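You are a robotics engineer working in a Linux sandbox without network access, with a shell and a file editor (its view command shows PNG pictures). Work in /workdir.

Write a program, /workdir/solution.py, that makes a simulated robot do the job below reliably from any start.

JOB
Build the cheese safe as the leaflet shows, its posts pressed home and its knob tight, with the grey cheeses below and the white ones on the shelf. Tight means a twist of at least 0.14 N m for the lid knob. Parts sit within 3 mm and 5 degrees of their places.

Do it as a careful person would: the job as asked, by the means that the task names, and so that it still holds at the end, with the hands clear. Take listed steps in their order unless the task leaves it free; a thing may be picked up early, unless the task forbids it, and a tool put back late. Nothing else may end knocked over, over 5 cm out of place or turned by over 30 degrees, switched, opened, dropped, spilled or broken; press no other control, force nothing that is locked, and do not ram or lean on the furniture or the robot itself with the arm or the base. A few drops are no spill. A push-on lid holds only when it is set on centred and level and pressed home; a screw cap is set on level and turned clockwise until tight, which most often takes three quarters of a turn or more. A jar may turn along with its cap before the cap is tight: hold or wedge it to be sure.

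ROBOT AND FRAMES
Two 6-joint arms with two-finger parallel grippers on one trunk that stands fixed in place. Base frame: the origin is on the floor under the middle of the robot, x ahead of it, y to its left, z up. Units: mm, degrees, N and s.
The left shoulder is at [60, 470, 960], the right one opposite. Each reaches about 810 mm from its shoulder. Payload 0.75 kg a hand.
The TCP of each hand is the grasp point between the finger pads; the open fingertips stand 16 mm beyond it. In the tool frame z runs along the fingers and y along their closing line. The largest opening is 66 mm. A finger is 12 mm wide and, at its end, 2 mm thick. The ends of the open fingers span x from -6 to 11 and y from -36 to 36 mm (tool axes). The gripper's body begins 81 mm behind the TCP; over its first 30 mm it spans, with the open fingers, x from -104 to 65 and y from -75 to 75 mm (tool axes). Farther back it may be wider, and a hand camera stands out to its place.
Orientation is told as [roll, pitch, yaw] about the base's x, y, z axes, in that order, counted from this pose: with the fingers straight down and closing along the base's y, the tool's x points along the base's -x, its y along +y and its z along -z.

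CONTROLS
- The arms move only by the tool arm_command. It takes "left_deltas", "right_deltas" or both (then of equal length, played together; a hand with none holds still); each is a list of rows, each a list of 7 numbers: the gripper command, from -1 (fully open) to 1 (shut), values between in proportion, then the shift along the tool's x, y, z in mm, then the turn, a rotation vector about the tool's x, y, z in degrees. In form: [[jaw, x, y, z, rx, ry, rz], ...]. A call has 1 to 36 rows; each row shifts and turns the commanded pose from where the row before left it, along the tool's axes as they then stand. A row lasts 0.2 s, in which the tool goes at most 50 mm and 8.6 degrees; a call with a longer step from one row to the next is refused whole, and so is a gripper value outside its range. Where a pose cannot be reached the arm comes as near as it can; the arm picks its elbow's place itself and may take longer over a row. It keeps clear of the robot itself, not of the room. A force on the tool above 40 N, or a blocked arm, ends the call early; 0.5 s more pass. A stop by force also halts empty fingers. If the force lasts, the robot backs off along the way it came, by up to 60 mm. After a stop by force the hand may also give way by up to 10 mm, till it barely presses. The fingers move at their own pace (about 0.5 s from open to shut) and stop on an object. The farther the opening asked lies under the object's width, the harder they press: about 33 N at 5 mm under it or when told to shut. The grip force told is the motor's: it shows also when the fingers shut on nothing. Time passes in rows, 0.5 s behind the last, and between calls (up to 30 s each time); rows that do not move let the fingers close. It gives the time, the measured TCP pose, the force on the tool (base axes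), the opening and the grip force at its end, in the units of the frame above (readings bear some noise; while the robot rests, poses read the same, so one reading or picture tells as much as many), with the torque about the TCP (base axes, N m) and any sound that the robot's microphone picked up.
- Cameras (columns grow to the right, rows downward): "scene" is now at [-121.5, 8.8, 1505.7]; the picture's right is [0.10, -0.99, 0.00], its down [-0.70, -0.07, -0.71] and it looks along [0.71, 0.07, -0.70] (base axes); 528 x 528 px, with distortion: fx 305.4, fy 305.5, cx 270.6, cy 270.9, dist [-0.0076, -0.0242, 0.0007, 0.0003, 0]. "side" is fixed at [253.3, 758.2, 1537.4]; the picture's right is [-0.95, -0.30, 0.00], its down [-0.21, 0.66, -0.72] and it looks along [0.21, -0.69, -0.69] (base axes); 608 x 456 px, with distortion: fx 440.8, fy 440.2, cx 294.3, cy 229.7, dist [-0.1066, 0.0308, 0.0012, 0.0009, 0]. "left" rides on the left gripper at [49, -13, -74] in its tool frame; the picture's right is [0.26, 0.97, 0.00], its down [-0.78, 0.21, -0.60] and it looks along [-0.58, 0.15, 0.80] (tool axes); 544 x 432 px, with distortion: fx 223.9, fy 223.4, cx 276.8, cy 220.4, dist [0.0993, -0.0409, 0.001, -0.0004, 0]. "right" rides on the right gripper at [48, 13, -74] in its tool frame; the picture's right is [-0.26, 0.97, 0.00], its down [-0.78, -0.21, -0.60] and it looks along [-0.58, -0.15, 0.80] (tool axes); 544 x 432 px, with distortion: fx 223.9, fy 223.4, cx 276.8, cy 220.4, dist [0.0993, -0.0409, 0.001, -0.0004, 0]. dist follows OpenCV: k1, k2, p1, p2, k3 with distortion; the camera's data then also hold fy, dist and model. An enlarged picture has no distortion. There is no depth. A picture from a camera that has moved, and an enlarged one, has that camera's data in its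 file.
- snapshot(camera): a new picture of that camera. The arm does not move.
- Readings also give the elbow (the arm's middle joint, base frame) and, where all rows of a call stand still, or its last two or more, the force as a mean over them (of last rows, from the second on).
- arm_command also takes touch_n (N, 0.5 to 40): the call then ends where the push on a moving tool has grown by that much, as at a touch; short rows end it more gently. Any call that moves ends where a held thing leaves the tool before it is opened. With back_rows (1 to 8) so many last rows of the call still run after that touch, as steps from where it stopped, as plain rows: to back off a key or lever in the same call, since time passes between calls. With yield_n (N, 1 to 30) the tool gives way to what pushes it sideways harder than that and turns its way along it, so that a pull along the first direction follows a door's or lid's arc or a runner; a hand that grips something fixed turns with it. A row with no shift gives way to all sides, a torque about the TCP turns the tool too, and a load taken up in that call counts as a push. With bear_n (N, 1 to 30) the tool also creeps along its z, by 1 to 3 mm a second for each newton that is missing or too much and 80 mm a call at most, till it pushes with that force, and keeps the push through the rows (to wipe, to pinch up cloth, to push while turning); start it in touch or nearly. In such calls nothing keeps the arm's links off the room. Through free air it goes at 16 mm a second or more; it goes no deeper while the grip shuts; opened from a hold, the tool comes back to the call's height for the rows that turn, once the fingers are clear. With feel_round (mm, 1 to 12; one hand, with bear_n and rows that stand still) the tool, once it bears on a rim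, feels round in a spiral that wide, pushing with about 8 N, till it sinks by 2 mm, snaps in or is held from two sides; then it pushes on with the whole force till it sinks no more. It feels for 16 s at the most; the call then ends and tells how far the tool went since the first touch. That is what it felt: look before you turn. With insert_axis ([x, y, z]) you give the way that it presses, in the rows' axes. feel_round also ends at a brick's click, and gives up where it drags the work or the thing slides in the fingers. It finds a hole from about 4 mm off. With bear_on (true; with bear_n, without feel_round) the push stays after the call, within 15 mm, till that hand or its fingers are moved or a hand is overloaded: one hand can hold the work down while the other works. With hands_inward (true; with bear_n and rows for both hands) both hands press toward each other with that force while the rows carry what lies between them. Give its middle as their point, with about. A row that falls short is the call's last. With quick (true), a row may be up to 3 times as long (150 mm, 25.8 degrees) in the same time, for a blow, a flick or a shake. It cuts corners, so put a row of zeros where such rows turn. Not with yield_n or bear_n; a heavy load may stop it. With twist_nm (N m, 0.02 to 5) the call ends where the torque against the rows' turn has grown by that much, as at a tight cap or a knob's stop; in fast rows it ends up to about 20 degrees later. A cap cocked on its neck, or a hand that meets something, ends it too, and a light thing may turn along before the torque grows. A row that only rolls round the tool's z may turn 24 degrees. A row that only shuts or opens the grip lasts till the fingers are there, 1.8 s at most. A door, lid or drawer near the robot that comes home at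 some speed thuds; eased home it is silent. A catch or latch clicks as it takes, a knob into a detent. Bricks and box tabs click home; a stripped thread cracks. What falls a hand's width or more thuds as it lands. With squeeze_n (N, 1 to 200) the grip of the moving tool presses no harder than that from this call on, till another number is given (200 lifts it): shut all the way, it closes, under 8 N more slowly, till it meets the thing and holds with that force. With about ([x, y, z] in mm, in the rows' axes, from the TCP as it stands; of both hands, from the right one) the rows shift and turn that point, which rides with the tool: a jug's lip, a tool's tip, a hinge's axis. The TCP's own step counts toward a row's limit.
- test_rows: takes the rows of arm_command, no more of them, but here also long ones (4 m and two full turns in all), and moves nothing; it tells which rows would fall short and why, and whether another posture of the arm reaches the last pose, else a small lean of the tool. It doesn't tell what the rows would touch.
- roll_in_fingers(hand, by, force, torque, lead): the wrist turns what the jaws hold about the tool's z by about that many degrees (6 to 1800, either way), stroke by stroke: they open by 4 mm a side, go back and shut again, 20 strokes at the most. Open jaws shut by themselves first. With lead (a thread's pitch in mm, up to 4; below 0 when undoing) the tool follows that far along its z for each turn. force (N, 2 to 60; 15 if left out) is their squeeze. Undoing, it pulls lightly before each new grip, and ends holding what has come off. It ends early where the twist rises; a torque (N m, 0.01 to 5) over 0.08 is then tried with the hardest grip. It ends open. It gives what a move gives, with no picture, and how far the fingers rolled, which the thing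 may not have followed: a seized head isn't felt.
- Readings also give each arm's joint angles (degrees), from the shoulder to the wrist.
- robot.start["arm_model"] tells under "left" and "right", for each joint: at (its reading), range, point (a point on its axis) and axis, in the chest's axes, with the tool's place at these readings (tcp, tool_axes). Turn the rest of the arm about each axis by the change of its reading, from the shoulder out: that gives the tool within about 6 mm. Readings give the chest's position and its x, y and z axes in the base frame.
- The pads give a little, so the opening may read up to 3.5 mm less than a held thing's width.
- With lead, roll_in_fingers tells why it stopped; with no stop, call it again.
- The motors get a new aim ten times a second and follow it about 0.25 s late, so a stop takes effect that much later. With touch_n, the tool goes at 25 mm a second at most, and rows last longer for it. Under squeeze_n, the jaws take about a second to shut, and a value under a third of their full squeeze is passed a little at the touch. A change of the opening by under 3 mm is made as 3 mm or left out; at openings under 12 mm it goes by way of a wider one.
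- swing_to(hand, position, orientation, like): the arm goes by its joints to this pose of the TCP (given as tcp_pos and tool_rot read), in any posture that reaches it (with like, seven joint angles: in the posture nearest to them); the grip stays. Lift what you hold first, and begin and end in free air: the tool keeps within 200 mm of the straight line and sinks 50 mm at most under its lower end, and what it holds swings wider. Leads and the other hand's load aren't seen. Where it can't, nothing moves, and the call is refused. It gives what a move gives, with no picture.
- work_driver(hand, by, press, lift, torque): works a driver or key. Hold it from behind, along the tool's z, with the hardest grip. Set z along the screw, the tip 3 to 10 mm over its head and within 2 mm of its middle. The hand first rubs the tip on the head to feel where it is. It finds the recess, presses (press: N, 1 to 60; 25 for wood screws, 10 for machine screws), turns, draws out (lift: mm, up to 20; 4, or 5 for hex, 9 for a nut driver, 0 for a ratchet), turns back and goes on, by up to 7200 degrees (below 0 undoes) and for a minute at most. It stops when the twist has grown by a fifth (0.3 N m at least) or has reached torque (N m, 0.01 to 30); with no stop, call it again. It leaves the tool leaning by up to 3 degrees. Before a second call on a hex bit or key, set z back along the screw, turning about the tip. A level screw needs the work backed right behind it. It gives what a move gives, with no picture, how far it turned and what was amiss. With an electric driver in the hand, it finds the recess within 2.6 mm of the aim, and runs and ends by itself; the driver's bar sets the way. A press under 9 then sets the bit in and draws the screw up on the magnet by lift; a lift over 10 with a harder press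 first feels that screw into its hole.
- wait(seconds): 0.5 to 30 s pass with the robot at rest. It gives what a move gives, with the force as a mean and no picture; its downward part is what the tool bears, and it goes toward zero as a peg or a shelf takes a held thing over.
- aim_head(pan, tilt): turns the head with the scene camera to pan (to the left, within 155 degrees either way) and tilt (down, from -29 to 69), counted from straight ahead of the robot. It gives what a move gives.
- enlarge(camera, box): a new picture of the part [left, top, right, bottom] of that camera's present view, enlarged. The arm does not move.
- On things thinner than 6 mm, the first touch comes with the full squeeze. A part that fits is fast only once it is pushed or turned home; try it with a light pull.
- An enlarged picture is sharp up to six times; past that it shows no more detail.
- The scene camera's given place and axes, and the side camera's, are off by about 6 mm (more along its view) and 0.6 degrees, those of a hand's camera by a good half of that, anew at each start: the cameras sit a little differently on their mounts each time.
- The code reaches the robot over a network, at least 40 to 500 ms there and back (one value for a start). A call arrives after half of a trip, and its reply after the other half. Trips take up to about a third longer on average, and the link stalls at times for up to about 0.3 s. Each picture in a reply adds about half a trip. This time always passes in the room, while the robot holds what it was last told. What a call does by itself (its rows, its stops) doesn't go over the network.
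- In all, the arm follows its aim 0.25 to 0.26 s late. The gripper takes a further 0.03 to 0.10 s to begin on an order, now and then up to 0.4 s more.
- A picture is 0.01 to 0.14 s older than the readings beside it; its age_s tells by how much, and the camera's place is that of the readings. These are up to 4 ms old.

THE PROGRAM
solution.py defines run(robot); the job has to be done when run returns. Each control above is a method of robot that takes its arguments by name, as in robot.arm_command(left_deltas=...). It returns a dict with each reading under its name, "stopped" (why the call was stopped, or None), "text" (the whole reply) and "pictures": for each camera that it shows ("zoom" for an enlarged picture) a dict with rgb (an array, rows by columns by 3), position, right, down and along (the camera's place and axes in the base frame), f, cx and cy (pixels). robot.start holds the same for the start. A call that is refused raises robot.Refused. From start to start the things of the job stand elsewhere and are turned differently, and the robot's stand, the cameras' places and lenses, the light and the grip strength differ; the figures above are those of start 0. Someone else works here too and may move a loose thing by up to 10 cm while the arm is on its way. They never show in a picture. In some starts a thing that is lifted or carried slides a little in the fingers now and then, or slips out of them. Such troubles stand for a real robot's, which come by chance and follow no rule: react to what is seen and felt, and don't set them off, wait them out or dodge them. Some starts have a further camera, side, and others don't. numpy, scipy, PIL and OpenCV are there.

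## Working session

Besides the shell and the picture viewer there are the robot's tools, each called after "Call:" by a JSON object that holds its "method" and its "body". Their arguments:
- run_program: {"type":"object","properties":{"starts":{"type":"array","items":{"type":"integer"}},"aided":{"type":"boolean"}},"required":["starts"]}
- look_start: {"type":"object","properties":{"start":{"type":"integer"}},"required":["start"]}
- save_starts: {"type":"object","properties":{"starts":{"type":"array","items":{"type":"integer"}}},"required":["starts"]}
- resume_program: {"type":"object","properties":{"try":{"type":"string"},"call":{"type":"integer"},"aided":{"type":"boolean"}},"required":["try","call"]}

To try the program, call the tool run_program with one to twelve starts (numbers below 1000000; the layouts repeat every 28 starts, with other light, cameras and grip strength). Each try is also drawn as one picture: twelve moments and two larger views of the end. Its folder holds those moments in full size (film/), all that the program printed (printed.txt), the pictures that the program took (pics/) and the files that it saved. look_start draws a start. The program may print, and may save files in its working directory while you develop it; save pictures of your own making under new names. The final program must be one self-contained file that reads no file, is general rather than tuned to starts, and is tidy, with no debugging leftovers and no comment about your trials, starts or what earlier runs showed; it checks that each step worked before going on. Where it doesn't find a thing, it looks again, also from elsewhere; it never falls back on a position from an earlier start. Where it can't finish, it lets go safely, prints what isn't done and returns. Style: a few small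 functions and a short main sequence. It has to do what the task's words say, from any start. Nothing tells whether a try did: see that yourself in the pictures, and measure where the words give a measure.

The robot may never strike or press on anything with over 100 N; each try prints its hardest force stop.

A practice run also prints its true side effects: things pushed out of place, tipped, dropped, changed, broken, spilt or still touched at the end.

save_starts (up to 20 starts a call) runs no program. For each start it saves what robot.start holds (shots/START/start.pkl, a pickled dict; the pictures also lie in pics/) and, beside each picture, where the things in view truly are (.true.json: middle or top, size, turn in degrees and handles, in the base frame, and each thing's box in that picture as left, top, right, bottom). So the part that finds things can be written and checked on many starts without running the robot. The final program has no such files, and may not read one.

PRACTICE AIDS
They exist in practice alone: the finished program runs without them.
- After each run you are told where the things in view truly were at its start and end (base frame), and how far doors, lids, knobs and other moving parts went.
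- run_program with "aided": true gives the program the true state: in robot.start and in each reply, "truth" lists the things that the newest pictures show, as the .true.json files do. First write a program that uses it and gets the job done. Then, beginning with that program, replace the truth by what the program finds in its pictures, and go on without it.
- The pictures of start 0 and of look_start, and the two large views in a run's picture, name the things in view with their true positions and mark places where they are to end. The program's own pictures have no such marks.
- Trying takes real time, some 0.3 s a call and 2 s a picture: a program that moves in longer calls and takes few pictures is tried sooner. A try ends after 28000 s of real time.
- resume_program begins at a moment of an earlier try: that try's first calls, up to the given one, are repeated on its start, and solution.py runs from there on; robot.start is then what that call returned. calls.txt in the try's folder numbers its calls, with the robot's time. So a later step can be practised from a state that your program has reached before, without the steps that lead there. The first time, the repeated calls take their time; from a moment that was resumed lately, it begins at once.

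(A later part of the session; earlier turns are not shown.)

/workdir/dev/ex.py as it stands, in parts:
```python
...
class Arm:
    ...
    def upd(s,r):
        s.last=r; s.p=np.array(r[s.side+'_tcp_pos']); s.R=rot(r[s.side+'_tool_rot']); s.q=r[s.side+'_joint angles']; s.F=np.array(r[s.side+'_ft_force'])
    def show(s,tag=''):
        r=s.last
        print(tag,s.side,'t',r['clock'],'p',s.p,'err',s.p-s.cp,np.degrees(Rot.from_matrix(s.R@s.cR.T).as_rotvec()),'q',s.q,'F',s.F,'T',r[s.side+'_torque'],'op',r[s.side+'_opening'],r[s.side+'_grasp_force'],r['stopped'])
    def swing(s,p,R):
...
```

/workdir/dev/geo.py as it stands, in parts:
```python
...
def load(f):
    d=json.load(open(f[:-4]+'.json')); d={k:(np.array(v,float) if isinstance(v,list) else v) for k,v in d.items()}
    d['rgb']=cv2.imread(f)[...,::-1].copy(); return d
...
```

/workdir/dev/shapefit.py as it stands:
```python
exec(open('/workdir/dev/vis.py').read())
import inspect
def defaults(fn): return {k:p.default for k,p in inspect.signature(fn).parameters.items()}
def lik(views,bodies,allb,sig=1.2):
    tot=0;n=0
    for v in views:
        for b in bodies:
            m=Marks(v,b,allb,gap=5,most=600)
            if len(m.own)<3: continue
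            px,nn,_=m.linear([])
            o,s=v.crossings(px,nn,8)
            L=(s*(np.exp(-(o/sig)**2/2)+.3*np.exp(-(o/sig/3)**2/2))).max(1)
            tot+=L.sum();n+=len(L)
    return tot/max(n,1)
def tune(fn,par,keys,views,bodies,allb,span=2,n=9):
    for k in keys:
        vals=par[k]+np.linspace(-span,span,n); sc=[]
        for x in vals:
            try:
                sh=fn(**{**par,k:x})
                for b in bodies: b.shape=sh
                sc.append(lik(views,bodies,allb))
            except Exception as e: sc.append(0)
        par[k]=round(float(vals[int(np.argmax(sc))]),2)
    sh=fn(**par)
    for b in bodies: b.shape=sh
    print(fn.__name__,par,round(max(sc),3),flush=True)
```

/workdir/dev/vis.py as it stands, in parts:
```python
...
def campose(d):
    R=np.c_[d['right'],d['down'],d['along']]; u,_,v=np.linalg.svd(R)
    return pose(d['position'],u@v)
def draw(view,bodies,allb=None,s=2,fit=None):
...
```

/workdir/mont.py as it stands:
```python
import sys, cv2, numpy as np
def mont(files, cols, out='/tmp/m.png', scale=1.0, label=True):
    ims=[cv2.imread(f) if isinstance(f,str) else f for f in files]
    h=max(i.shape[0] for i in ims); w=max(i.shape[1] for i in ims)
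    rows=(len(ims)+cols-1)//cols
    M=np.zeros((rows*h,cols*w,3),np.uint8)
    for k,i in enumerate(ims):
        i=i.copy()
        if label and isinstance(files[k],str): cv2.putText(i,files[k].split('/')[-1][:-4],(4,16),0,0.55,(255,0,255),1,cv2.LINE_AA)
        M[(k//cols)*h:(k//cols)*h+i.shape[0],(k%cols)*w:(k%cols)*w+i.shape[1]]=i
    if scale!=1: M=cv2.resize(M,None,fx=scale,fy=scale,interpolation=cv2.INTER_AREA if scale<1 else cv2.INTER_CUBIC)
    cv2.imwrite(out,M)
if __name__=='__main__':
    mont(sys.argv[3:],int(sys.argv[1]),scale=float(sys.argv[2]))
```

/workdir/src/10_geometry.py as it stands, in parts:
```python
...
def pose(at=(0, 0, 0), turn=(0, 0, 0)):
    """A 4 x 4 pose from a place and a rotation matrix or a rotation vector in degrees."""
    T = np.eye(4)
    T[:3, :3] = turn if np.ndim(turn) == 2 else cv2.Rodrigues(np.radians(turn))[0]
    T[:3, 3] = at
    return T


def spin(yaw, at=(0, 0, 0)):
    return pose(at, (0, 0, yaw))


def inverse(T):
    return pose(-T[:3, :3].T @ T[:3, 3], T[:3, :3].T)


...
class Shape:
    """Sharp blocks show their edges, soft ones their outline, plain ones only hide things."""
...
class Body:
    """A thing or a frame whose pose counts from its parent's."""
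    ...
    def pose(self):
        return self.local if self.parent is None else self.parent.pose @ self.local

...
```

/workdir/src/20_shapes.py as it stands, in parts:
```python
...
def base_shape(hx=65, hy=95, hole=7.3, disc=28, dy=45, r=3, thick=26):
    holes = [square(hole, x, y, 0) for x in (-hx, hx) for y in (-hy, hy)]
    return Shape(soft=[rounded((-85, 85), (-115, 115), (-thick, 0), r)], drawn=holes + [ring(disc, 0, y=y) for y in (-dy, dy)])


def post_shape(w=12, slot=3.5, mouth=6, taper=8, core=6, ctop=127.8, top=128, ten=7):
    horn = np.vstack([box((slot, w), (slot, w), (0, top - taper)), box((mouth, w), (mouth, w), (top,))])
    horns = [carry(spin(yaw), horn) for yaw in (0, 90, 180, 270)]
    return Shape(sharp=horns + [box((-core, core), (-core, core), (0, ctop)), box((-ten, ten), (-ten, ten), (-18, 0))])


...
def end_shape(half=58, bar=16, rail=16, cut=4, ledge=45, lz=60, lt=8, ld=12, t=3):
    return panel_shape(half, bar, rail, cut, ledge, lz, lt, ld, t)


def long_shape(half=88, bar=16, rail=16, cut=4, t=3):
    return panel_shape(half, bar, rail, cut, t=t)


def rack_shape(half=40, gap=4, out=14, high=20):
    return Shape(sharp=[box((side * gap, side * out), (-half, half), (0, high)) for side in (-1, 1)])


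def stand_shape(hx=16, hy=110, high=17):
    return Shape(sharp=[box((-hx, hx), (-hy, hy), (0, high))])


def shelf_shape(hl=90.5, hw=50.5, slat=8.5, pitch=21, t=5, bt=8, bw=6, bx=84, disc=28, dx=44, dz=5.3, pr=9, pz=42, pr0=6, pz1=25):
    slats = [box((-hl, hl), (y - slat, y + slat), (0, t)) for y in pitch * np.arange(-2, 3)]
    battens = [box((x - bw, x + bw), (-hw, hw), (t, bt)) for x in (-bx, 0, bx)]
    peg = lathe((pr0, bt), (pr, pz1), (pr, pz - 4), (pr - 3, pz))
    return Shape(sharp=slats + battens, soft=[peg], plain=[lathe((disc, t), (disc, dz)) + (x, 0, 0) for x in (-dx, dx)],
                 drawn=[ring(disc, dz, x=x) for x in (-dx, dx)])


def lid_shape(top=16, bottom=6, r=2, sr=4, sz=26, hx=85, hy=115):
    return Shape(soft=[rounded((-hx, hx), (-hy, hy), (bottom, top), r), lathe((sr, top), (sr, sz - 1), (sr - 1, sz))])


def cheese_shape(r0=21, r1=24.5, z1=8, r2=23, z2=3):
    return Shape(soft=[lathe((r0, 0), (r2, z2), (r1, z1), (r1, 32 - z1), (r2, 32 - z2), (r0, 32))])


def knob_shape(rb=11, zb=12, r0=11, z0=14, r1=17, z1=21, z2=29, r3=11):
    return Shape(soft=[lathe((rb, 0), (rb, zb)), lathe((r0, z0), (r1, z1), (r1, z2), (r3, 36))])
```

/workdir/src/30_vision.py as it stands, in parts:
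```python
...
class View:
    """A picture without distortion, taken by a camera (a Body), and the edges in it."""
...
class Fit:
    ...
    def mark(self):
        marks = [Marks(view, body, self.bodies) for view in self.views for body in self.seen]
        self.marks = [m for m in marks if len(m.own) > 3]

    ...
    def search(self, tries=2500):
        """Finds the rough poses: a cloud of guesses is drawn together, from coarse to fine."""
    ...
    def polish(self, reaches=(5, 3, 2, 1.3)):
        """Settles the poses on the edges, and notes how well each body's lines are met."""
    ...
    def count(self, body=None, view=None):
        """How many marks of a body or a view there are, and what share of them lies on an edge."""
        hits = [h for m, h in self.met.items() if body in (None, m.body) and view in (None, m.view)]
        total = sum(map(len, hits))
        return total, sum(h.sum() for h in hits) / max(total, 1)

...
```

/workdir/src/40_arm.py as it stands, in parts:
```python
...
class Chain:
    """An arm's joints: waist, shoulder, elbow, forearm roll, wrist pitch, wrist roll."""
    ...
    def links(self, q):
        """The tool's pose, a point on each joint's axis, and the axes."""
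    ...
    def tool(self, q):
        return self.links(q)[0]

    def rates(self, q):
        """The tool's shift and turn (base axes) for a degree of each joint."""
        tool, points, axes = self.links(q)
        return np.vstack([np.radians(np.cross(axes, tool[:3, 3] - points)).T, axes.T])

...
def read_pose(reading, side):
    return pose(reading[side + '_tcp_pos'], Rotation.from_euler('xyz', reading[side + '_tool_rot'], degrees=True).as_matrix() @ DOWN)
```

View /tmp/m.png

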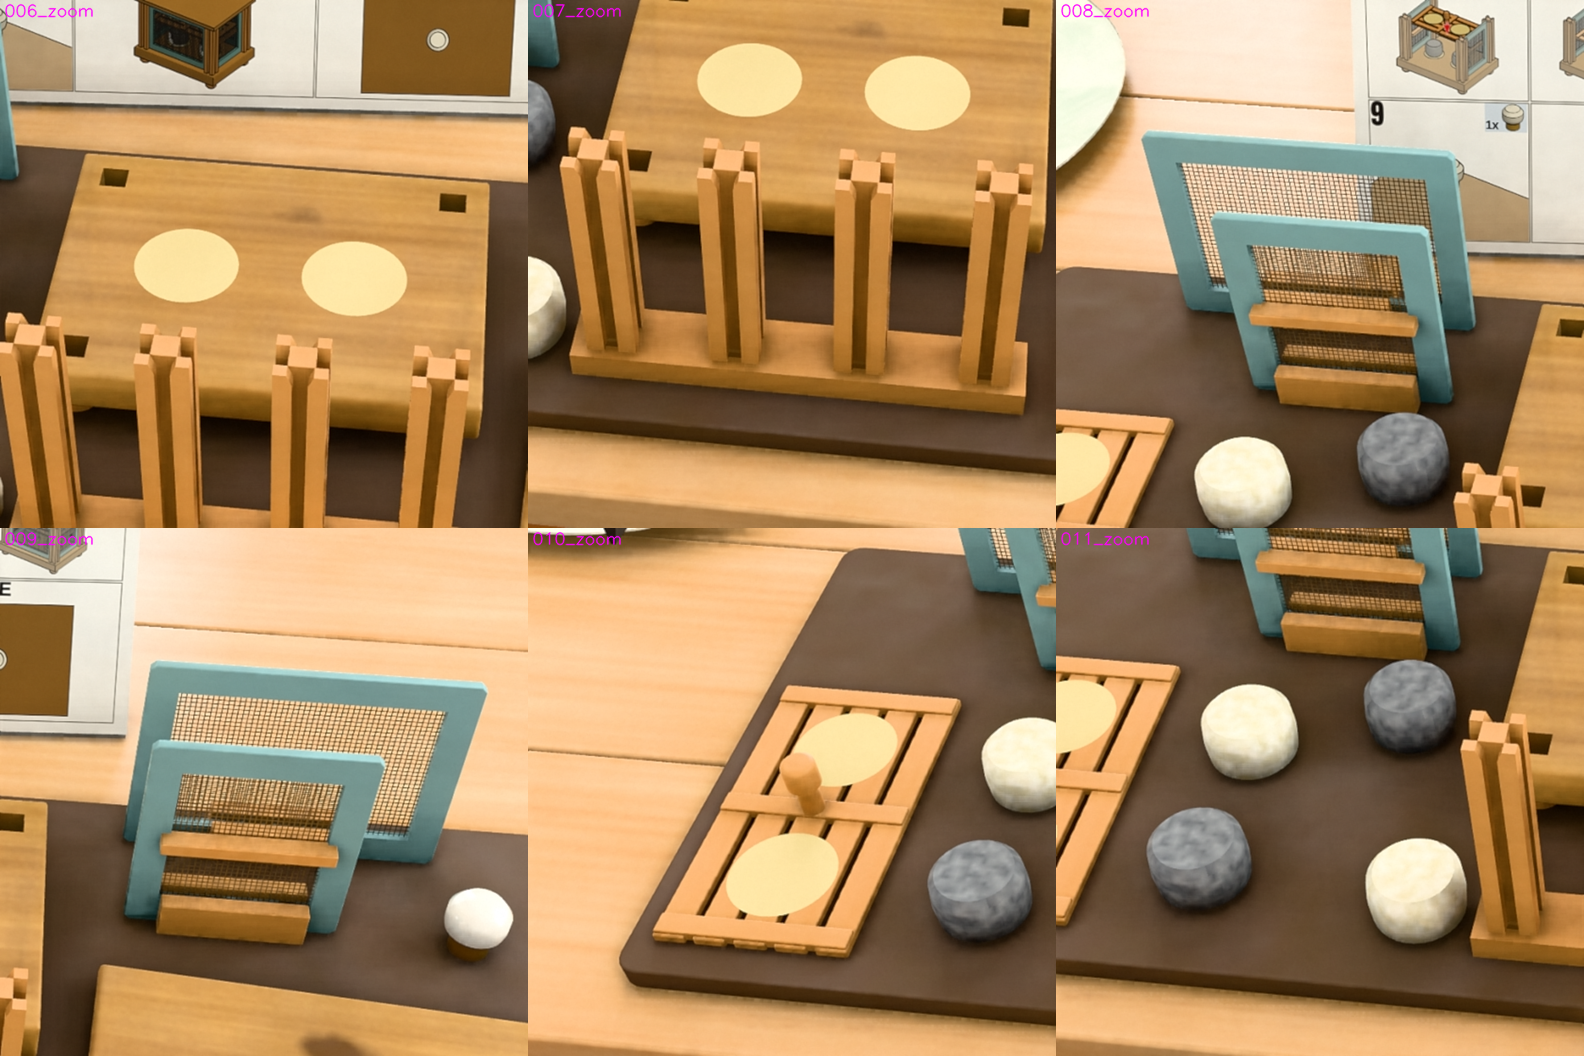

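```bash
cd /workdir && python3 -c "
import json
for t in json.load(open('shots/0/pics/000_scene.true.json'))['things']: print(t)
" | cut -c1-300; ls runs/006_start0/pics/*.png | tr '\n' ' ' | sed 's#runs/006_start0/pics/##g'; python3 mont.py 3 1 runs/006_start0/pics/01[2-3]_zoom.png runs/006_start0/pics/01[6-9]_zoom.png runs/007_start0/pics/006_zoom.png runs/007_start0/pics/013_zoom.png runs/007_start0/pics/017_zoom.png
```

```text
{'name': 'cheese safe base', 'centre': [560.0, 80.0, 805.0], 'size': [230.0, 170.0, 42.0], 'yaw': -90.0, 'tilt': 0, 'foot_top_z': [784.0, 826.0], 'box': [233, 257, 307, 301]}
{'name': 'end panel', 'centre': [596.0, 300.0, 848.0], 'size': [116.0, 15.0, 128.0], 'yaw': -90.0, 'tilt': 2, 'foot_top_z': [784.0, 912.0], 'box': [189, 241, 225, 271]}
{'name': 'long panel', 'centre': [665.0, 330.0, 848.0], 'size': [176.0, 6.0, 128.0], 'yaw': -90.0, 'tilt': 0, 'foot_top_z': [784.0, 912.0], 'box': [176, 227, 216, 256]}
{'name': 'end panel', 'centre': [596.0, -140.0, 848.0], 'size': [116.0, 15.0, 128.0], 'yaw': -90.0, 'tilt': 2, 'foot_top_z': [784.0, 912.0], 'box': [324, 252, 363, 280]}
{'name': 'long panel', 'centre': [665.0, -170.0, 848.0], 'size': [176.0, 6.0, 128.0], 'yaw': -90.0, 'tilt': 0, 'foot_top_z': [784.0, 912.0], 'box': [322, 235, 376, 265]}
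{'name': 'slatted shelf', 'centre': [475.0, 445.0, 805.0], 'size': [181.0, 101.0, 42.0], 'yaw': 0.0, 'tilt': 0, 'foot_top_z': [784.0, 826.0], 'box': [127, 271, 179, 317]}
{'name': 'grey goat cheese', 'centre': [538.0, 254.0, 800.0], 'size': [49.0, 49.0, 32.0], 'yaw': -178.0, 'tilt': 0, 'foot_top_z': [784.0, 816.0], 'box': [214, 273, 225, 288]}
{'name': 'grey goat cheese', 'centre': [422.0, 335.0, 800.0], 'size': [49.0, 49.0, 32.0], 'yaw': -90.0, 'tilt': 0, 'foot_top_z': [784.0, 816.0], 'box': [173, 297, 190, 314]}
{'name': 'white goat cheese', 'centre': [414.0, 222.0, 800.0], 'size': [49.0, 49.0, 32.0], 'yaw': 175.0, 'tilt': 0, 'foot_top_z': [784.0, 816.0], 'box': [210, 302, 226, 320]}
{'name': 'white goat cheese', 'centre': [510.0, 335.0, 800.0], 'size': [49.0, 49.0, 32.0], 'yaw': -90.0, 'tilt': 0, 'foot_top_z': [784.0, 816.0], 'box': [183, 277, 199, 293]}
{'name': 'cheese safe lid', 'centre': [454.0, -175.0, 797.0], 'size': [230.0, 170.0, 26.0], 'yaw': -95.0, 'tilt': 0, 'foot_top_z': [784.0, 810.0], 'box': [312, 286, 396, 344]}
{'name': 'corner post', 'centre': [405.0, 170.0, 857.0], 'size': [24.0, 24.0, 146.0], 'yaw': 180.0, 'tilt': 0, 'foot_top_z': [784.0, 930.0], 'box': [225, 281, 239, 318]}
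{'name': 'corner post', 'centre': [405.0, 110.0, 857.0], 'size': [24.0, 24.0, 146.0], 'yaw': 180.0, 'tilt': 0, 'foot_top_z': [784.0, 930.0], 'box': [249, 283, 260, 320]}
{'name': 'corner post', 'centre': [405.0, 50.0, 857.0], 'size': [24.0, 24.0, 146.0], 'yaw': 180.0, 'tilt': 0, 'foot_top_z': [784.0, 930.0], 'box': [272, 284, 282, 322]}
{'name': 'corner post', 'centre': [405.0, -10.0, 857.0], 'size': [24.0, 24.0, 146.0], 'yaw': 180.0, 'tilt': 0, 'foot_top_z': [784.0, 930.0], 'box': [292, 286, 305, 324]}
{'name': 'lid knob', 'centre': [597.0, -270.0, 802.0], 'size': [34.0, 34.0, 36.0], 'yaw': 153.0, 'tilt': 0, 'foot_top_z': [784.0, 820.0], 'box': [377, 275, 385, 285]}
000_left.png 000_right.png 000_scene.png 000_side.png 005_scene.png 006_zoom.png 007_zoom.png 008_zoom.png 009_zoom.png 010_zoom.png 011_zoom.png 012_zoom.png 013_zoom.png 015_left.png 016_zoom.png 017_zoom.png 018_zoom.png 019_zoom.png 020_zoom.png 023_left.png 024_zoom.png 025_zoom.png 026_zoom.png 030_left.png 031_zoom.png 032_zoom.png 033_zoom.png 036_left.png 037_zoom.png 038_zoom.png 039_zoom.png 040_zoom.png 044_right.png 045_zoom.png 046_zoom.png 047_zoom.png 048_zoom.png 050_right.png 051_zoom.png 052_zoom.png 053_zoom.png 055_zoom.png 
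```

View /tmp/m.png

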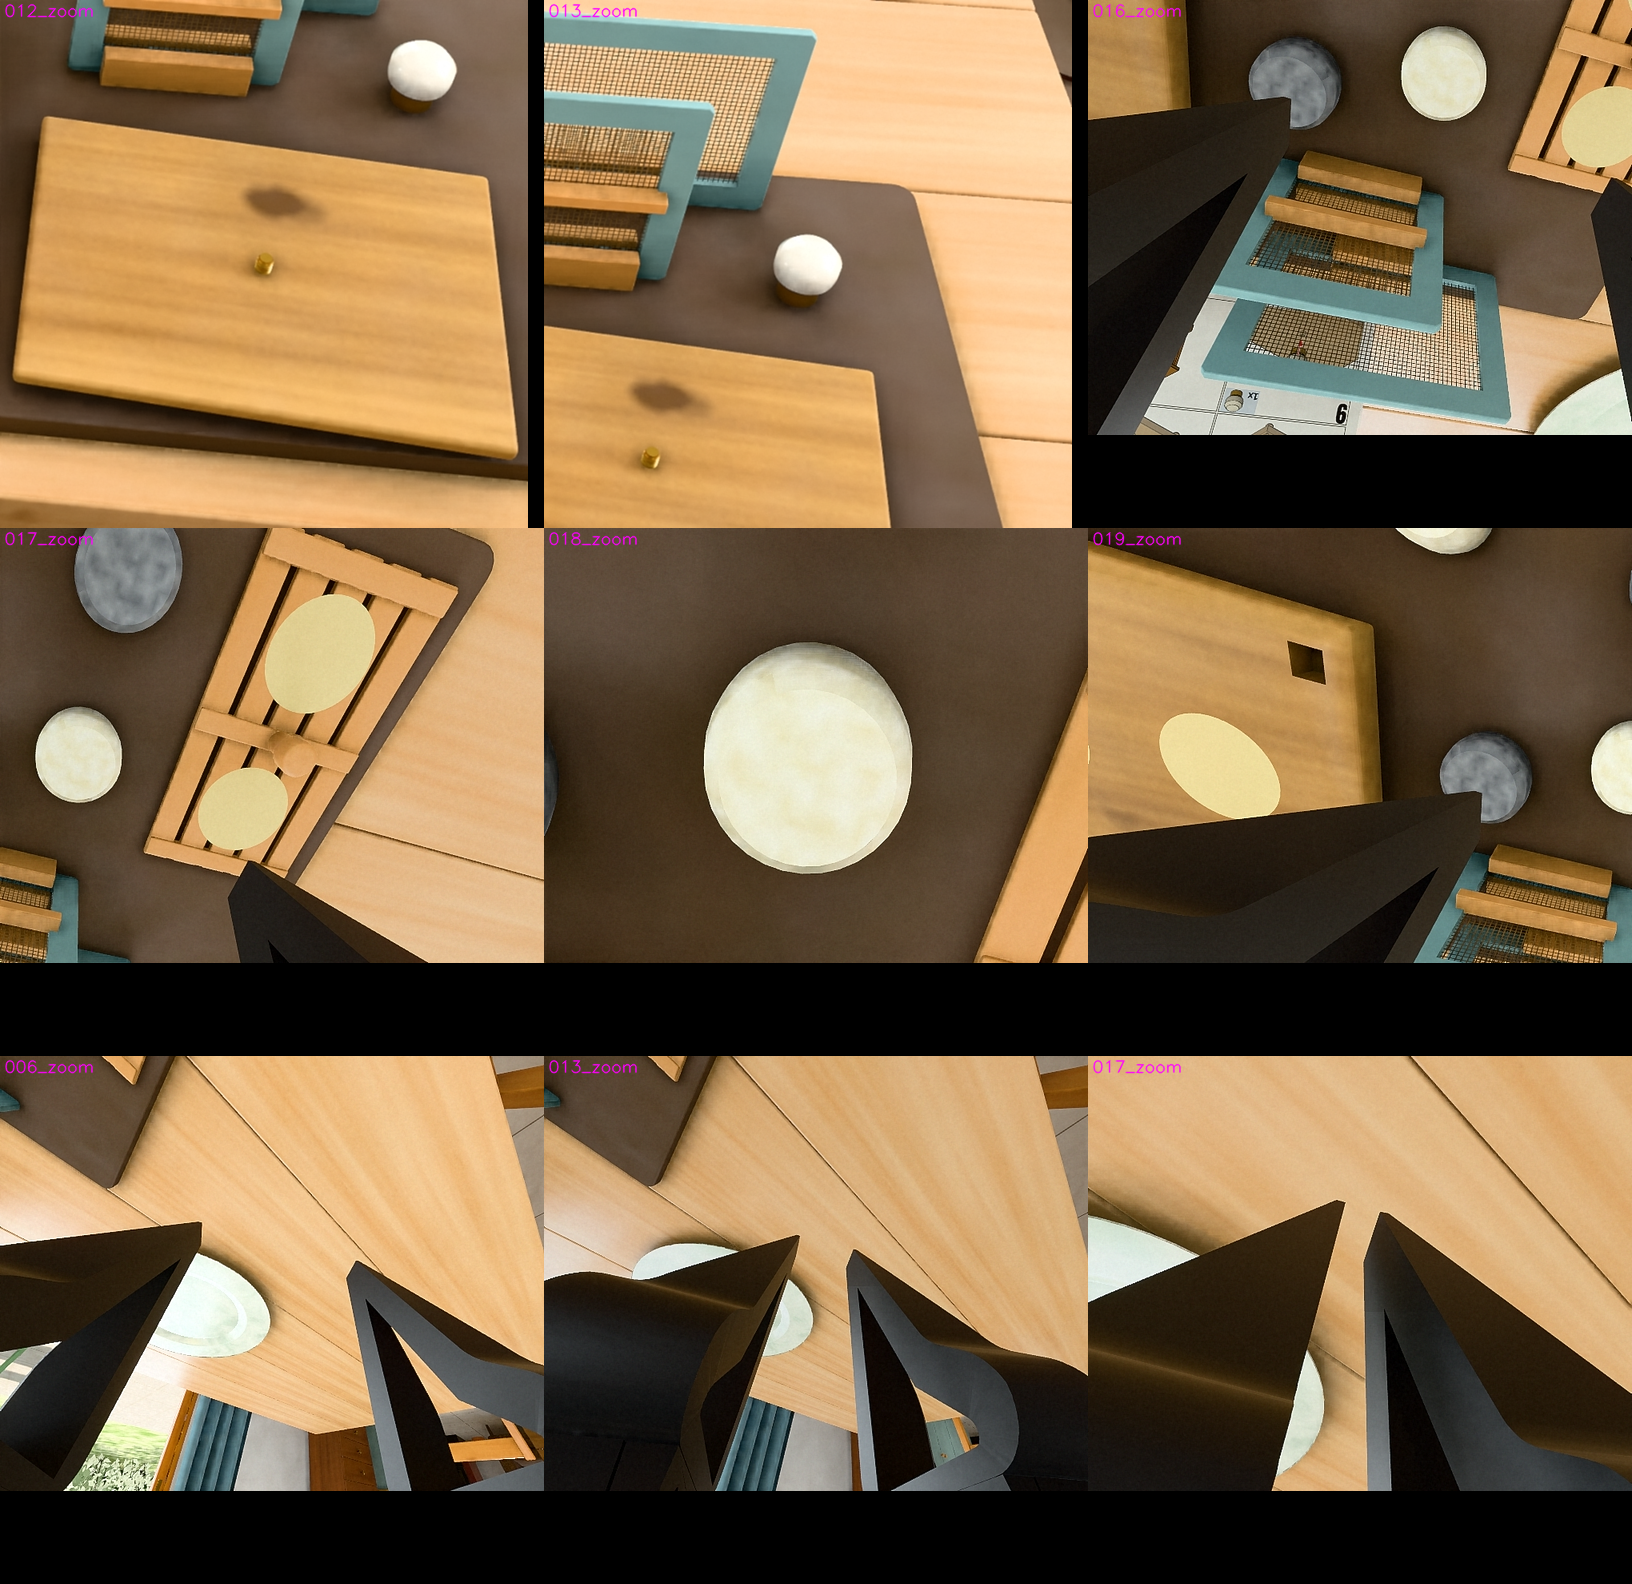

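```bash
cd /workdir && cat > dev/world.py <<'EOF'
exec(open('/workdir/dev/shapefit.py').read())
SH=dict(base=base_shape(),post=post_shape(),end=end_shape(),long=long_shape(),rack=rack_shape(),stand=stand_shape(),shelf=shelf_shape(),lid=lid_shape(),cheese=cheese_shape(),knob=knob_shape())
def from_truth(things):
    B=[]
    for t in things:
        c=t['centre'];n=t['name'];z0,z1=t['foot_top_z']
        if n=='cheese safe base':
            B.append(Body('base',SH['base'],spin(t['yaw']+90,(c[0],c[1],z1)))); B.append(Body('stand',SH['stand'],spin(0,(405,c[1],784))))
        elif n=='corner post': B.append(Body('post',SH['post'],spin(t['yaw'],(c[0],c[1],z1-128))))
        elif n=='end panel':
            B.append(Body('end',SH['end'],pose((600.5,c[1],z0),(0,-t['tilt']*.85,0)))); B.append(Body('rack',SH['rack'],spin(0,(600,c[1],784))))
        elif n=='long panel':
            B.append(Body('long',SH['long'],spin(t['yaw']+90,(c[0],c[1],z0)))); B.append(Body('rack',SH['rack'],spin(0,(665,c[1],784))))
        elif n=='slatted shelf': B.append(Body('shelf',SH['shelf'],spin(t['yaw'],(c[0],c[1],z0))))
        elif n=='cheese safe lid': B.append(Body('lid',SH['lid'],spin(t['yaw']+90,(c[0],c[1],z0))))
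        elif 'cheese' in n and t['tilt']<3: B.append(Body(n.split()[0],SH['cheese'],spin(0,(c[0],c[1],z0))))
        elif n=='lid knob': B.append(Body('knob',SH['knob'],spin(0,(c[0],c[1],z0))))
    return B
def unjpg(p):
    p={k:(np.array(v,float) if isinstance(v,list) else v) for k,v in p.items()}; p['rgb']=cv2.imdecode(p['rgb'],1)[...,::-1].copy(); return p
def crude_fingers(op):
    f=np.array([[10,0,14],[-3,0,14],[10,3,14],[-3,3,14],[20,4,-44],[-20,4,-44],[20,30,-44],[-20,30,-44],[33,6,-65],[-25,6,-65],[33,32,-65],[-25,32,-65]],float)+(0,op/2,0)
    return Shape(plain=[f,f*(1,-1,1)])
EOF
cat > /tmp/a1.py <<'EOF'
exec(open('/workdir/dev/world.py').read())
for st in map(int,sys.argv[1:]):
    D=pickle.load(open(f'runs/008_start{st}/log.pkl','rb'))
    th=json.load(open(f'shots/{st}/pics/000_scene.true.json'))['things']
    seen={(t['name'],tuple(t['centre'])) for t in th}
    for e in D['log']:
        for t in e['r'].get('truth',[]):
            if all(t['name']!=u['name'] or np.linalg.norm(np.subtract(t['centre'],u['centre']))>25 for u in th): th.append(t)
    B=from_truth(th)
    out=[];ims=[]
    for i,e in enumerate(D['log']):
        if not e['pic']: continue
        side=e['side'];T=read_pose(e['r'],side);p=unjpg(e['pic'][0])
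        hand=Body('hand',crude_fingers(e['r'][side+'_opening']),T); cam=Body('cam',None,inverse(T)@campose(p),hand)
        v=View(p,cam)
        good=[b for b in B if b.name in('base','post','long','shelf','stand','end')]
        best=None
        for rep in range(2):
            hand.local=T
            f=Fit([v],good,{hand:[8,8,8,2.5,2.5,2.5]},B+[hand]); f.random=np.random.default_rng(rep); f.search().polish(); f.mark(); f.polish((2,1.3,1))
            if best is None or f.count()[1]>best[0][1]: best=(f.count(),f.shift.copy(),f.cover.copy())
            if best[0][1]>.72: break
        out.append(dict(i=i,side=side,q=np.delete(e['r'][side+'_joint angles'],2),T=T,shift=best[1],cover=best[2],count=best[0],mount=cam.local))
        if len(ims)<6 and i%9==0: ims.append(draw(v,None,s=1,fit=f))
    pickle.dump(out,open(f'/tmp/cam{st}.pkl','wb'))
    cv2.imwrite(f'/tmp/cam{st}.png',np.vstack([np.hstack(ims[:3]),np.hstack((ims[3:]+ims)[:3])]))
EOF
(OMP_NUM_THREADS=1 python3 /tmp/a1.py 0 1 2 & OMP_NUM_THREADS=1 python3 /tmp/a1.py 3 6 22; wait); python3 -c "
import pickle,numpy as np
np.set_printoptions(precision=1,suppress=True,linewidth=200)
for o in pickle.load(open('/tmp/cam0.pkl','rb'))[:30]: print(o['i'],o['side'][0],o['q'].round(),o['shift'],o['count'][0],round(o['count'][1],2),np.sqrt(np.diag(o['cover'])).round(1)[:3])
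"
```

```text
0 l [ 37.  20.  74. -36.  59.  51.] [ 3.   2.6  4.3 -0.5 -0.4 -0.5] 203 0.87 [0.8 1.2 1. ]
2 l [ 36.  20.  76. -36.  56.  50.] [ 2.7  3.4  3.7 -0.1 -0.3 -0.5] 217 0.83 [0.7 1.1 0.9]
4 l [ 38.  23.  69. -37.  64.  51.] [ 2.9  3.2  4.  -0.4 -0.4 -0.6] 202 0.86 [0.9 1.4 1. ]
5 l [ 19.   8.  93.  19.  50. -38.] [ 0.5 -2.1  8.5  0.2  0.5 -0.7] 570 0.79 [0.4 0.6 0.3]
6 l [ 31.  -4. 110. -16.  38.  29.] [ 2.9  2.2  8.6 -0.6  0.1 -0.4] 564 0.75 [0.9 0.7 0.4]
8 l [ 30.  -4. 112. -15.  35.  26.] [ 2.4  1.8  8.6 -0.5  0.3 -0.4] 559 0.76 [0.8 0.6 0.4]
10 l [ 26.  -6. 117.  -5.  28.  15.] [ 2.2  2.2  8.7 -0.2  0.4 -0.4] 582 0.74 [0.8 0.6 0.4]
11 l [ 26.  41.  44.  23.  67. -35.] [ 1.5  1.1  7.8  0.7  0.5 -0.4] 189 0.81 [1.8 1.9 1.9]
12 l [ 24.  32.  58.  26.  62. -19.] [ 0.6  0.9  8.9  0.4  0.7 -0.5] 249 0.83 [1.1 1.3 0.5]
14 l [ 24.  32.  59.  28.  62. -26.] [ 1.2  1.6  8.6  0.6  0.6 -0.4] 225 0.83 [1.4 1.7 0.7]
16 l [ 23.  32.  57.  28.  66. -24.] [-0.1  2.2  8.5  0.8  0.8 -0.6] 259 0.85 [1.  1.3 0.5]
17 l [ 23.  11.  93.  30.  50. -30.] [ 0.4  0.7  8.5  0.6  0.5 -0.6] 473 0.76 [0.3 0.7 0.3]
18 l [26. 14. 82.  1. 56. 22.] [ 1.6  3.   8.8  0.   0.5 -0.5] 483 0.78 [0.8 0.7 0.4]
20 l [28. 15. 78. -0. 63. 22.] [ 1.9  2.5  8.2 -0.1  0.4 -0.4] 510 0.77 [0.8 0.7 0.4]
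22 l [28. 17. 74. -1. 65. 21.] [ 2.   2.2  8.1 -0.2  0.4 -0.4] 509 0.79 [0.8 0.7 0.4]
23 l [  47.   20.   85.  -42.   40. -123.] [-2.5 -1.6  8.4  1.1 -0.2 -0.4] 539 0.82 [0.5 0.3 0.4]
24 l [  48.   31.   66.  -54.   49. -111.] [-0.  -2.4 11.   1.  -0.9 -0.5] 364 0.89 [0.4 0.7 1.4]
26 l [  48.   31.   66.  -52.   46. -110.] [-0.  -2.7 11.4  1.  -1.  -0.5] 352 0.87 [0.4 0.8 1.2]
28 l [  47.   29.   70.  -52.   41. -110.] [-0.5 -2.6 11.2  1.  -0.9 -0.5] 312 0.84 [0.5 0.9 1.5]
29 l [  41.   41.   44.  -28.   68. -132.] [-0.4 -1.3  7.9  0.8 -0.8 -0.5] 636 0.89 [0.3 0.3 0.7]
30 l [  36.   29.   58.  -15.   79. -138.] [-3.1  0.3  8.1  0.8 -0.4 -0.4] 707 0.8 [0.4 0.4 0.3]
32 l [  36.   29.   55.  -14.   80. -140.] [-3.   0.6  8.2  0.8 -0.5 -0.4] 672 0.79 [0.5 0.4 0.4]
34 l [  35.   26.   60.  -14.   74. -145.] [-2.9  0.6  7.7  0.8 -0.5 -0.4] 608 0.79 [0.5 0.5 0.4]
35 l [  36.   20.   73.  -17.   72. -133.] [-3.  -0.1  8.3  0.9 -0.4 -0.5] 635 0.83 [0.5 0.4 0.3]
36 l [  47.   31.   56.  -19.   78. -130.] [-1.7 -0.5  9.1  1.  -0.7 -0.4] 743 0.78 [0.5 0.3 0.3]
38 l [  47.   30.   59.  -16.   77. -129.] [-0.3 -1.   9.4  0.9 -0.9 -0.4] 644 0.78 [0.6 0.3 0.3]
40 l [  49.   32.   53.  -21.   84. -128.] [-0.9 -0.7  9.2  0.9 -0.7 -0.4] 719 0.78 [0.7 0.3 0.3]
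41 l [  49.    1.  106.  -46.   46. -112.] [-2.5 -1.2  9.3  1.2 -0.2 -0.4] 606 0.8 [0.8 0.6 0.4]
42 r [34. 26. 64.  2. 78. 16.] [-10.3   9.    3.    2.5  -1.   -0.5] 263 0.83 [1.4 1.  0.9]
44 r [32. 28. 62.  6. 80. 14.] [-2.4  9.7  7.8  2.9 -2.7 -0.4] 277 0.74 [1.3 1.  0.8]
```

View /tmp/cam0.png

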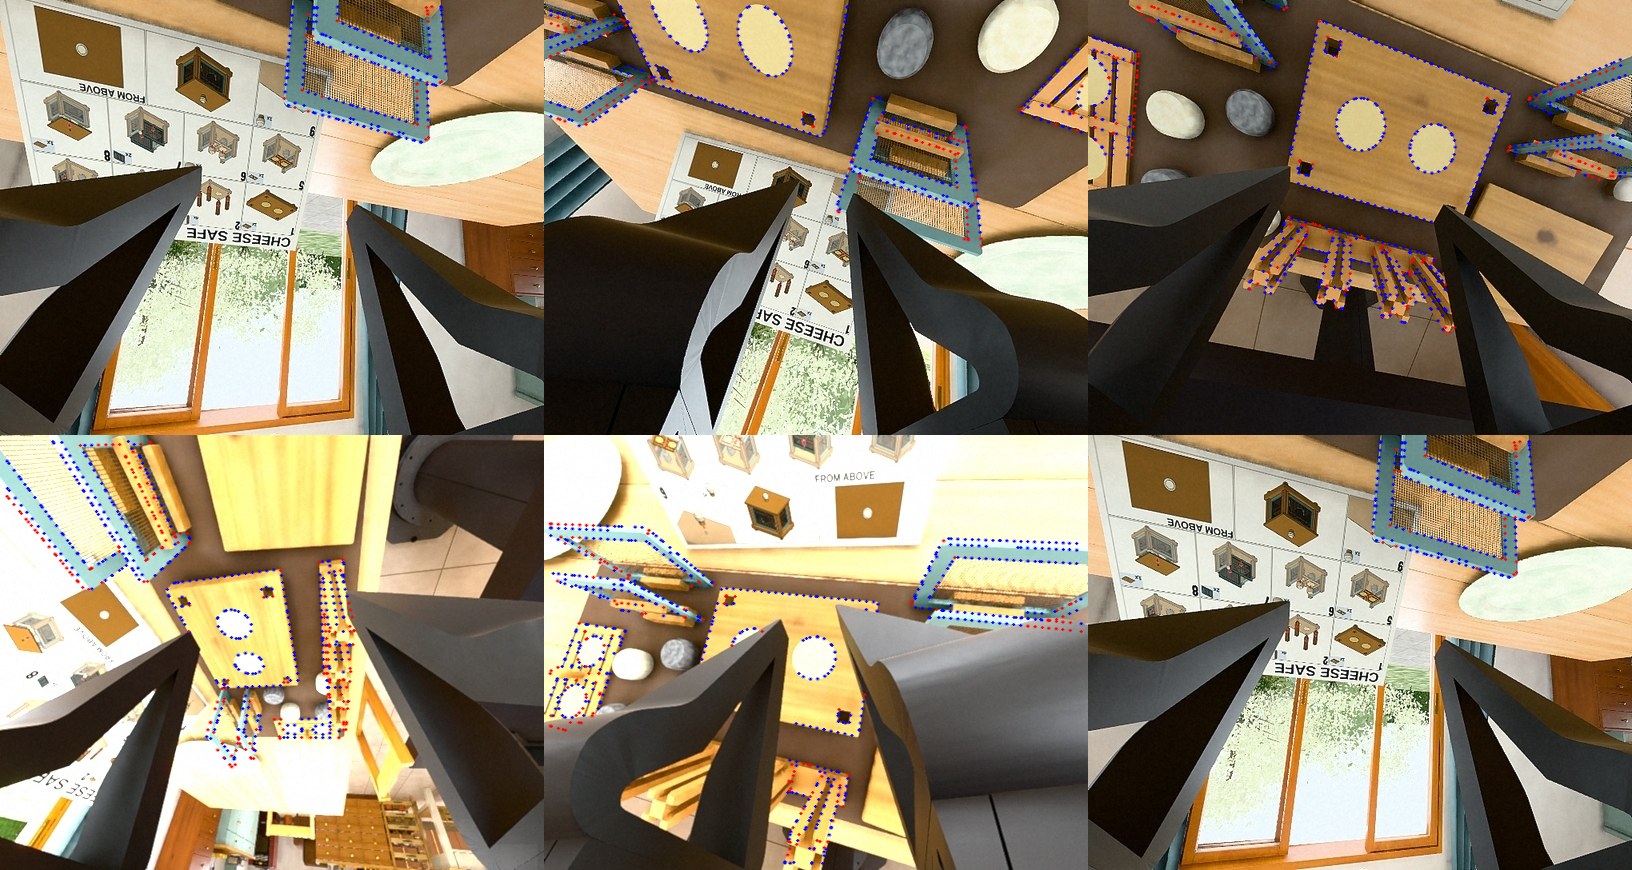

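```bash
cd /workdir && cat > /tmp/a2.py <<'EOF'
exec(open('/workdir/dev/world.py').read())
def torques(ch,q,load=0):
    T,pts,ax=ch.links(q)
    ms=[(0.8,(pts[1]+pts[2])/2,2),(0.9,(pts[2]+pts[3])/2,4),(0.9,pts[3]+100*T[:3,2]-5*T[:3,0],6),(load,T[:3,3],6)]
    tau=np.zeros(6)
    for m,c,n in ms:
        tau[:n]+=(np.cross(c-pts,[0,0,-9.81*m])*ax).sum(1)[:n]/1000
    return tau
def design(ch,q):
    T=ch.tool(q);J=ch.rates(q);R=T[:3,:3]
    Jt=np.vstack([R.T@J[:3],R.T@J[3:]])
    tau=torques(ch,q)
    lev=T[:3,3]-ch.shoulder
    Bm=np.zeros((6,6));Bm[:3,:3]=R.T;Bm[3:,3:]=R.T
    Bm[:3,3:]=R.T@np.radians(np.cross(np.eye(3),lev)).T
    return dict(mount=np.eye(6),off=Jt,flex=Jt*tau,sign=Jt*np.tanh(tau/.05),base=Bm,gain=Jt*(q-[35,25,65,0,65,-60])/57)
SIG=dict(mount=[4,4,6,.5,.5,.5],off=[.5]*6,flex=[.05,.05,.05,.5,.5,.5],sign=[.3]*6,base=[2,2,2,.2,.2,.2],gain=[.3]*6)
for keys in (['mount'],['mount','off'],['mount','off','flex'],['mount','off','sign'],['mount','off','flex','sign'],['mount','off','flex','sign','base','gain']):
  print(keys); allr=[]
  for st in (0,1,2,3,6,22):
    O=pickle.load(open(f'/tmp/cam{st}.pkl','rb'))
    for side,y in (('left',470),('right',-470)):
        ch=Chain((60,y,960)); o=[x for x in O if x['side']==side and x['count'][1]>.6 and x['count'][0]>250]
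        A=[np.hstack([design(ch,x['q'])[k] for k in keys]) for x in o]
        W=[np.linalg.inv(x['cover']+np.diag([.3,.3,.3,.05,.05,.05])**2) for x in o]
        w=np.ones(len(o))
        for it in range(5):
            H=np.diag(1/np.concatenate([SIG[k] for k in keys])**2.);g=0
            for a,Wi,x,wi in zip(A,W,o,w): H=H+wi*a.T@Wi@a; g=g+wi*a.T@Wi@x['shift']
            p=np.linalg.solve(H,g)
            r=np.array([x['shift']-a@p for a,x in zip(A,o)]); chi=np.array([ri@Wi@ri for ri,Wi in zip(r,W)]); w=1/(1+chi/20)
        allr.append(r)
        if len(keys)==4: print(st,side[0],len(o),' '.join(str(p[6*i:6*i+6].round(2 if i else 1)) for i in range(len(keys))))
  r=np.vstack(allr);print('   med|r|*1.48',(np.median(np.abs(r),0)*1.48).round(2),'p90',np.percentile(np.abs(r),90,axis=0).round(2))
EOF
python3 /tmp/a2.py
```

```text
['mount']
   med|r|*1.48 [3.45 7.13 3.22 1.32 1.95 0.47] p90 [ 5.87 14.89  9.2   2.66  4.06  1.27]
['mount', 'off']
   med|r|*1.48 [2.   1.64 1.2  0.41 0.62 0.15] p90 [3.98 3.   2.54 0.74 1.04 0.31]
['mount', 'off', 'flex']
   med|r|*1.48 [1.98 1.65 1.22 0.37 0.62 0.13] p90 [3.92 2.98 2.49 0.75 1.01 0.31]
['mount', 'off', 'sign']
   med|r|*1.48 [2.01 1.75 1.19 0.41 0.61 0.13] p90 [3.86 2.93 2.59 0.75 1.05 0.3 ]
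['mount', 'off', 'flex', 'sign']
0 l 22 [-0.5  1.6  8.1  0.2 -0.2 -0.2] [-0.13  0.27 -0.19  0.14  0.67  0.15] [ 0.   -0.03  0.   -0.2  -0.13 -0.01] [ 0.    0.1  -0.07 -0.03  0.24 -0.09]
0 r 27 [-6.5  2.3  5.9 -0.2 -0.1  1. ] [ 1.77 -0.27  0.21 -3.48 -1.05  1.  ] [ 0.    0.01 -0.    0.94 -0.37 -0.03] [ 0.   -0.1   0.08 -0.26  0.06 -0.2 ]
1 l 27 [ 2.4 -0.6 -3.6  0.1 -0.   0.1] [-0.72  0.26 -0.12  1.37  0.38 -0.05] [ 0.   -0.02  0.04 -0.31  0.    0.01] [ 0.    0.09 -0.04  0.01  0.29  0.09]
1 r 28 [-3.3 -1.4 -4.6 -0.3  0.2 -0.5] [ 2.2  -0.46  0.21 -4.15 -1.48 -0.54] [ 0.    0.06  0.01 -0.16 -1.19 -0.06] [ 0.   -0.16  0.08  0.03 -0.53 -0.39]
2 l 28 [ 0.3 -0.5  0.7  0.1  0.  -1. ] [-0.83 -0.77  0.44  2.77 -0.35  0.99] [ 0.    0.05 -0.    0.28  0.11  0.03] [ 0.   -0.28  0.16  0.06 -0.01  0.18]
2 r 28 [ 4.8  1.6 -2.9  0.1 -0.2  0.7] [ 1.75 -0.33 -0.25 -3.6  -0.53  0.65] [ 0.    0.06  0.01  0.02 -0.86  0.04] [ 0.   -0.12 -0.09  0.11 -0.19  0.31]
3 l 28 [ 0.6  0.2  0.9 -0.3 -0.2 -1. ] [-0.42 -0.91  0.65  2.02 -0.89  1.04] [0.   0.06 0.01 0.62 0.08 0.04] [ 0.   -0.33  0.24 -0.04 -0.32  0.26]
3 r 27 [-0.4  0.   7.3 -0.1  0.3  0.6] [ 1.25  0.14  0.12 -2.68 -0.8   0.64] [ 0.   -0.02  0.    0.07 -0.54 -0.01] [ 0.    0.05  0.04 -0.02  0.03 -0.07]
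6 l 27 [ 1.1 -4.7 -4.5 -0.1 -0.6  1. ] [ 2.02 -0.36  0.23 -4.21 -0.66 -1.04] [ 0.    0.02  0.01  0.08 -0.48 -0.04] [ 0.   -0.13  0.08  0.1  -0.24 -0.26]
6 r 27 [ 1.6  0.6  1.3 -0.4  0.1 -0.3] [-0.24  0.21 -0.32  0.28  0.86 -0.28] [ 0.   -0.01  0.03 -0.23  0.02 -0.01] [ 0.    0.08 -0.11 -0.04 -0.18 -0.11]
22 l 28 [ 2.6  0.5  5.8  0.1 -0.2  0.6] [ 0.46 -0.42  0.36 -0.4  -0.93 -0.58] [ 0.    0.02  0.03  0.03 -0.23 -0.01] [ 0.   -0.15  0.13  0.08 -0.35 -0.06]
22 r 28 [-2.5 -3.4  3.2 -0.1  0.5  0.1] [ 2.37  0.29 -0.19 -5.79 -0.32  0.05] [ 0.   -0.01  0.02  0.15 -0.16  0.03] [ 0.    0.11 -0.07 -0.13 -0.12  0.19]
   med|r|*1.48 [1.96 1.68 1.23 0.38 0.63 0.11] p90 [3.88 3.   2.47 0.75 1.03 0.3 ]
['mount', 'off', 'flex', 'sign', 'base', 'gain']
   med|r|*1.48 [1.18 0.99 0.77 0.23 0.33 0.1 ] p90 [2.09 1.77 1.8  0.41 0.56 0.22]
```

```bash
cd /workdir && cat > /tmp/a2.py <<'EOF'
exec(open('/workdir/dev/world.py').read())
def torques(ch,q,load=0):
    T,pts,ax=ch.links(q)
    ms=[(0.8,(pts[1]+pts[2])/2,2),(0.9,(pts[2]+pts[3])/2,4),(0.9,pts[3]+100*T[:3,2]-5*T[:3,0],6),(load,T[:3,3],6)]
    tau=np.zeros(6)
    for m,c,n in ms:
        tau[:n]+=(np.cross(c-pts,[0,0,-9.81*m])*ax).sum(1)[:n]/1000
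    return tau
def design(ch,q):
    T=ch.tool(q);J=ch.rates(q);R=T[:3,:3]
    Jt=np.vstack([R.T@J[:3],R.T@J[3:]])
    tau=torques(ch,q)
    lev=T[:3,3]-ch.shoulder
    Bm=np.zeros((6,6));Bm[:3,:3]=R.T;Bm[3:,3:]=R.T;Wm=Bm.copy()
    Bm[:3,3:]=R.T@np.radians(np.cross(np.eye(3),lev)).T
    return dict(mount=np.eye(6),off=Jt,flex=Jt*tau,sign=Jt*np.tanh(tau/.05),base=Bm,world=Wm,gain=Jt*(q-[35,25,65,0,65,-60])/57,
      sin=Jt*np.sin(np.radians(q)),cos=Jt*np.cos(np.radians(q)))
SIG=dict(mount=[4,4,6,.5,.5,.5],off=[3]*6,flex=[.2,.2,.2,2,2,2],sign=[1]*6,base=[5,5,5,2,2,2],world=[10,10,10,3,3,3],gain=[1]*6,sin=[2]*6,cos=[2]*6)
if __name__=='__main__':
 for keys in (['mount','off'],['mount','world'],['mount','base'],['mount','off','world'],['mount','off','gain'],['mount','off','flex','sign'],['mount','off','sin','cos'],['mount','off','flex','sign','world','base']):
  print(keys); allr=[]
  for st in (0,1,2,3,6,22):
    O=pickle.load(open(f'/tmp/cam{st}.pkl','rb'))
    for side,y in (('left',470),('right',-470)):
        ch=Chain((60,y,960)); o=[x for x in O if x['side']==side and x['count'][1]>.6 and x['count'][0]>250]
        A=[np.hstack([design(ch,x['q'])[k] for k in keys]) for x in o]
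        W=[np.linalg.inv(x['cover']+np.diag([.3,.3,.3,.05,.05,.05])**2) for x in o]
        w=np.ones(len(o))
        for it in range(5):
            H=np.diag(1/np.concatenate([SIG[k] for k in keys])**2.);g=0
            for a,Wi,x,wi in zip(A,W,o,w): H=H+wi*a.T@Wi@a; g=g+wi*a.T@Wi@x['shift']
            p=np.linalg.solve(H,g)
            r=np.array([x['shift']-a@p for a,x in zip(A,o)]); chi=np.array([ri@Wi@ri for ri,Wi in zip(r,W)]); w=1/(1+chi/20)
        allr.append(r)
        if keys==['mount','world']: print(st,side[0],len(o),' '.join(str(p[6*i:6*i+6].round(1)) for i in range(len(keys))))
  r=np.vstack(allr);print('   med|r|*1.48',(np.median(np.abs(r),0)*1.48).round(2),'p90',np.percentile(np.abs(r),90,axis=0).round(2))
EOF
python3 /tmp/a2.py
```

```text
['mount', 'off']
   med|r|*1.48 [1.99 1.61 1.22 0.4  0.61 0.15] p90 [3.94 2.98 2.54 0.73 1.01 0.31]
['mount', 'world']
0 l 22 [-0.6  1.4 11.9  0.4  0.2  0.6] [-2.7  1.9  2.  -0.   0.7  1.2]
0 r 27 [-3.5  1.2  3.2  0.3 -0.5  3.8] [-4.3 10.2  0.1 -2.8 -3.8  3.4]
1 l 27 [ 2.1 -1.8 -2.3  0.1 -0.1  1.4] [-0.5  3.4 -1.8 -1.1  1.7  2.1]
1 r 28 [  2.6  -2.2 -14.8   0.3  -1.1   2. ] [-1.9 18.6 -4.3 -3.3 -5.6  5.5]
2 l 28 [-0.3 -1.6 -3.5 -0.3  0.2  0.7] [-0.8 -0.  -1.8 -3.5  1.3  3. ]
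2 r 28 [ 6.3  1.5 -9.3  0.  -0.7  3.3] [-0.8 11.3 -0.3 -2.6 -4.1  3.8]
3 l 28 [ 0.1 -0.4 -2.1 -0.6 -0.3 -0.6] [-1.4 -1.6 -0.9 -3.   0.7  1.7]
3 r 27 [ 0.3 -1.3  5.7  0.4  0.3  3. ] [-3.3  7.5 -0.1 -2.3 -3.1  3. ]
6 l 27 [ 3.  -2.5 -7.1 -0.1 -1.  -0.7] [ -6.2 -11.8   2.2   4.1  -4.8  -4.9]
6 r 27 [ 1.5  0.8  3.6 -0.6  0.3 -1.7] [-1.  -2.1  1.2  0.4  0.5 -1.4]
22 l 28 [ 2.5  0.2 -1.  -0.2 -0.4  1. ] [-0.2 -6.6 -3.9 -0.4 -1.5 -0.8]
22 r 28 [ 0.3 -4.8  1.7  0.4  0.6  2.8] [-2.5 10.4  1.5 -6.3 -4.3  5.2]
   med|r|*1.48 [1.83 1.86 2.28 0.34 0.66 0.37] p90 [3.53 3.84 4.05 0.79 1.05 0.85]
['mount', 'base']
   med|r|*1.48 [2.42 2.05 2.48 0.44 0.57 0.35] p90 [5.3  4.58 5.17 1.05 1.31 0.86]
['mount', 'off', 'world']
   med|r|*1.48 [1.16 1.17 0.94 0.25 0.37 0.13] p90 [2.1  1.87 2.13 0.43 0.61 0.23]
['mount', 'off', 'gain']
   med|r|*1.48 [1.77 1.57 1.21 0.39 0.55 0.11] p90 [3.83 3.03 2.51 0.73 1.   0.31]
['mount', 'off', 'flex', 'sign']
   med|r|*1.48 [1.9  1.69 1.21 0.36 0.6  0.11] p90 [3.82 3.04 2.48 0.76 1.01 0.3 ]
['mount', 'off', 'sin', 'cos']
   med|r|*1.48 [1.66 1.48 1.05 0.34 0.53 0.11] p90 [3.61 2.81 2.47 0.72 0.96 0.31]
['mount', 'off', 'flex', 'sign', 'world', 'base']
   med|r|*1.48 [1.05 0.97 0.71 0.19 0.31 0.09] p90 [1.95 1.69 1.6  0.4  0.51 0.21]
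```

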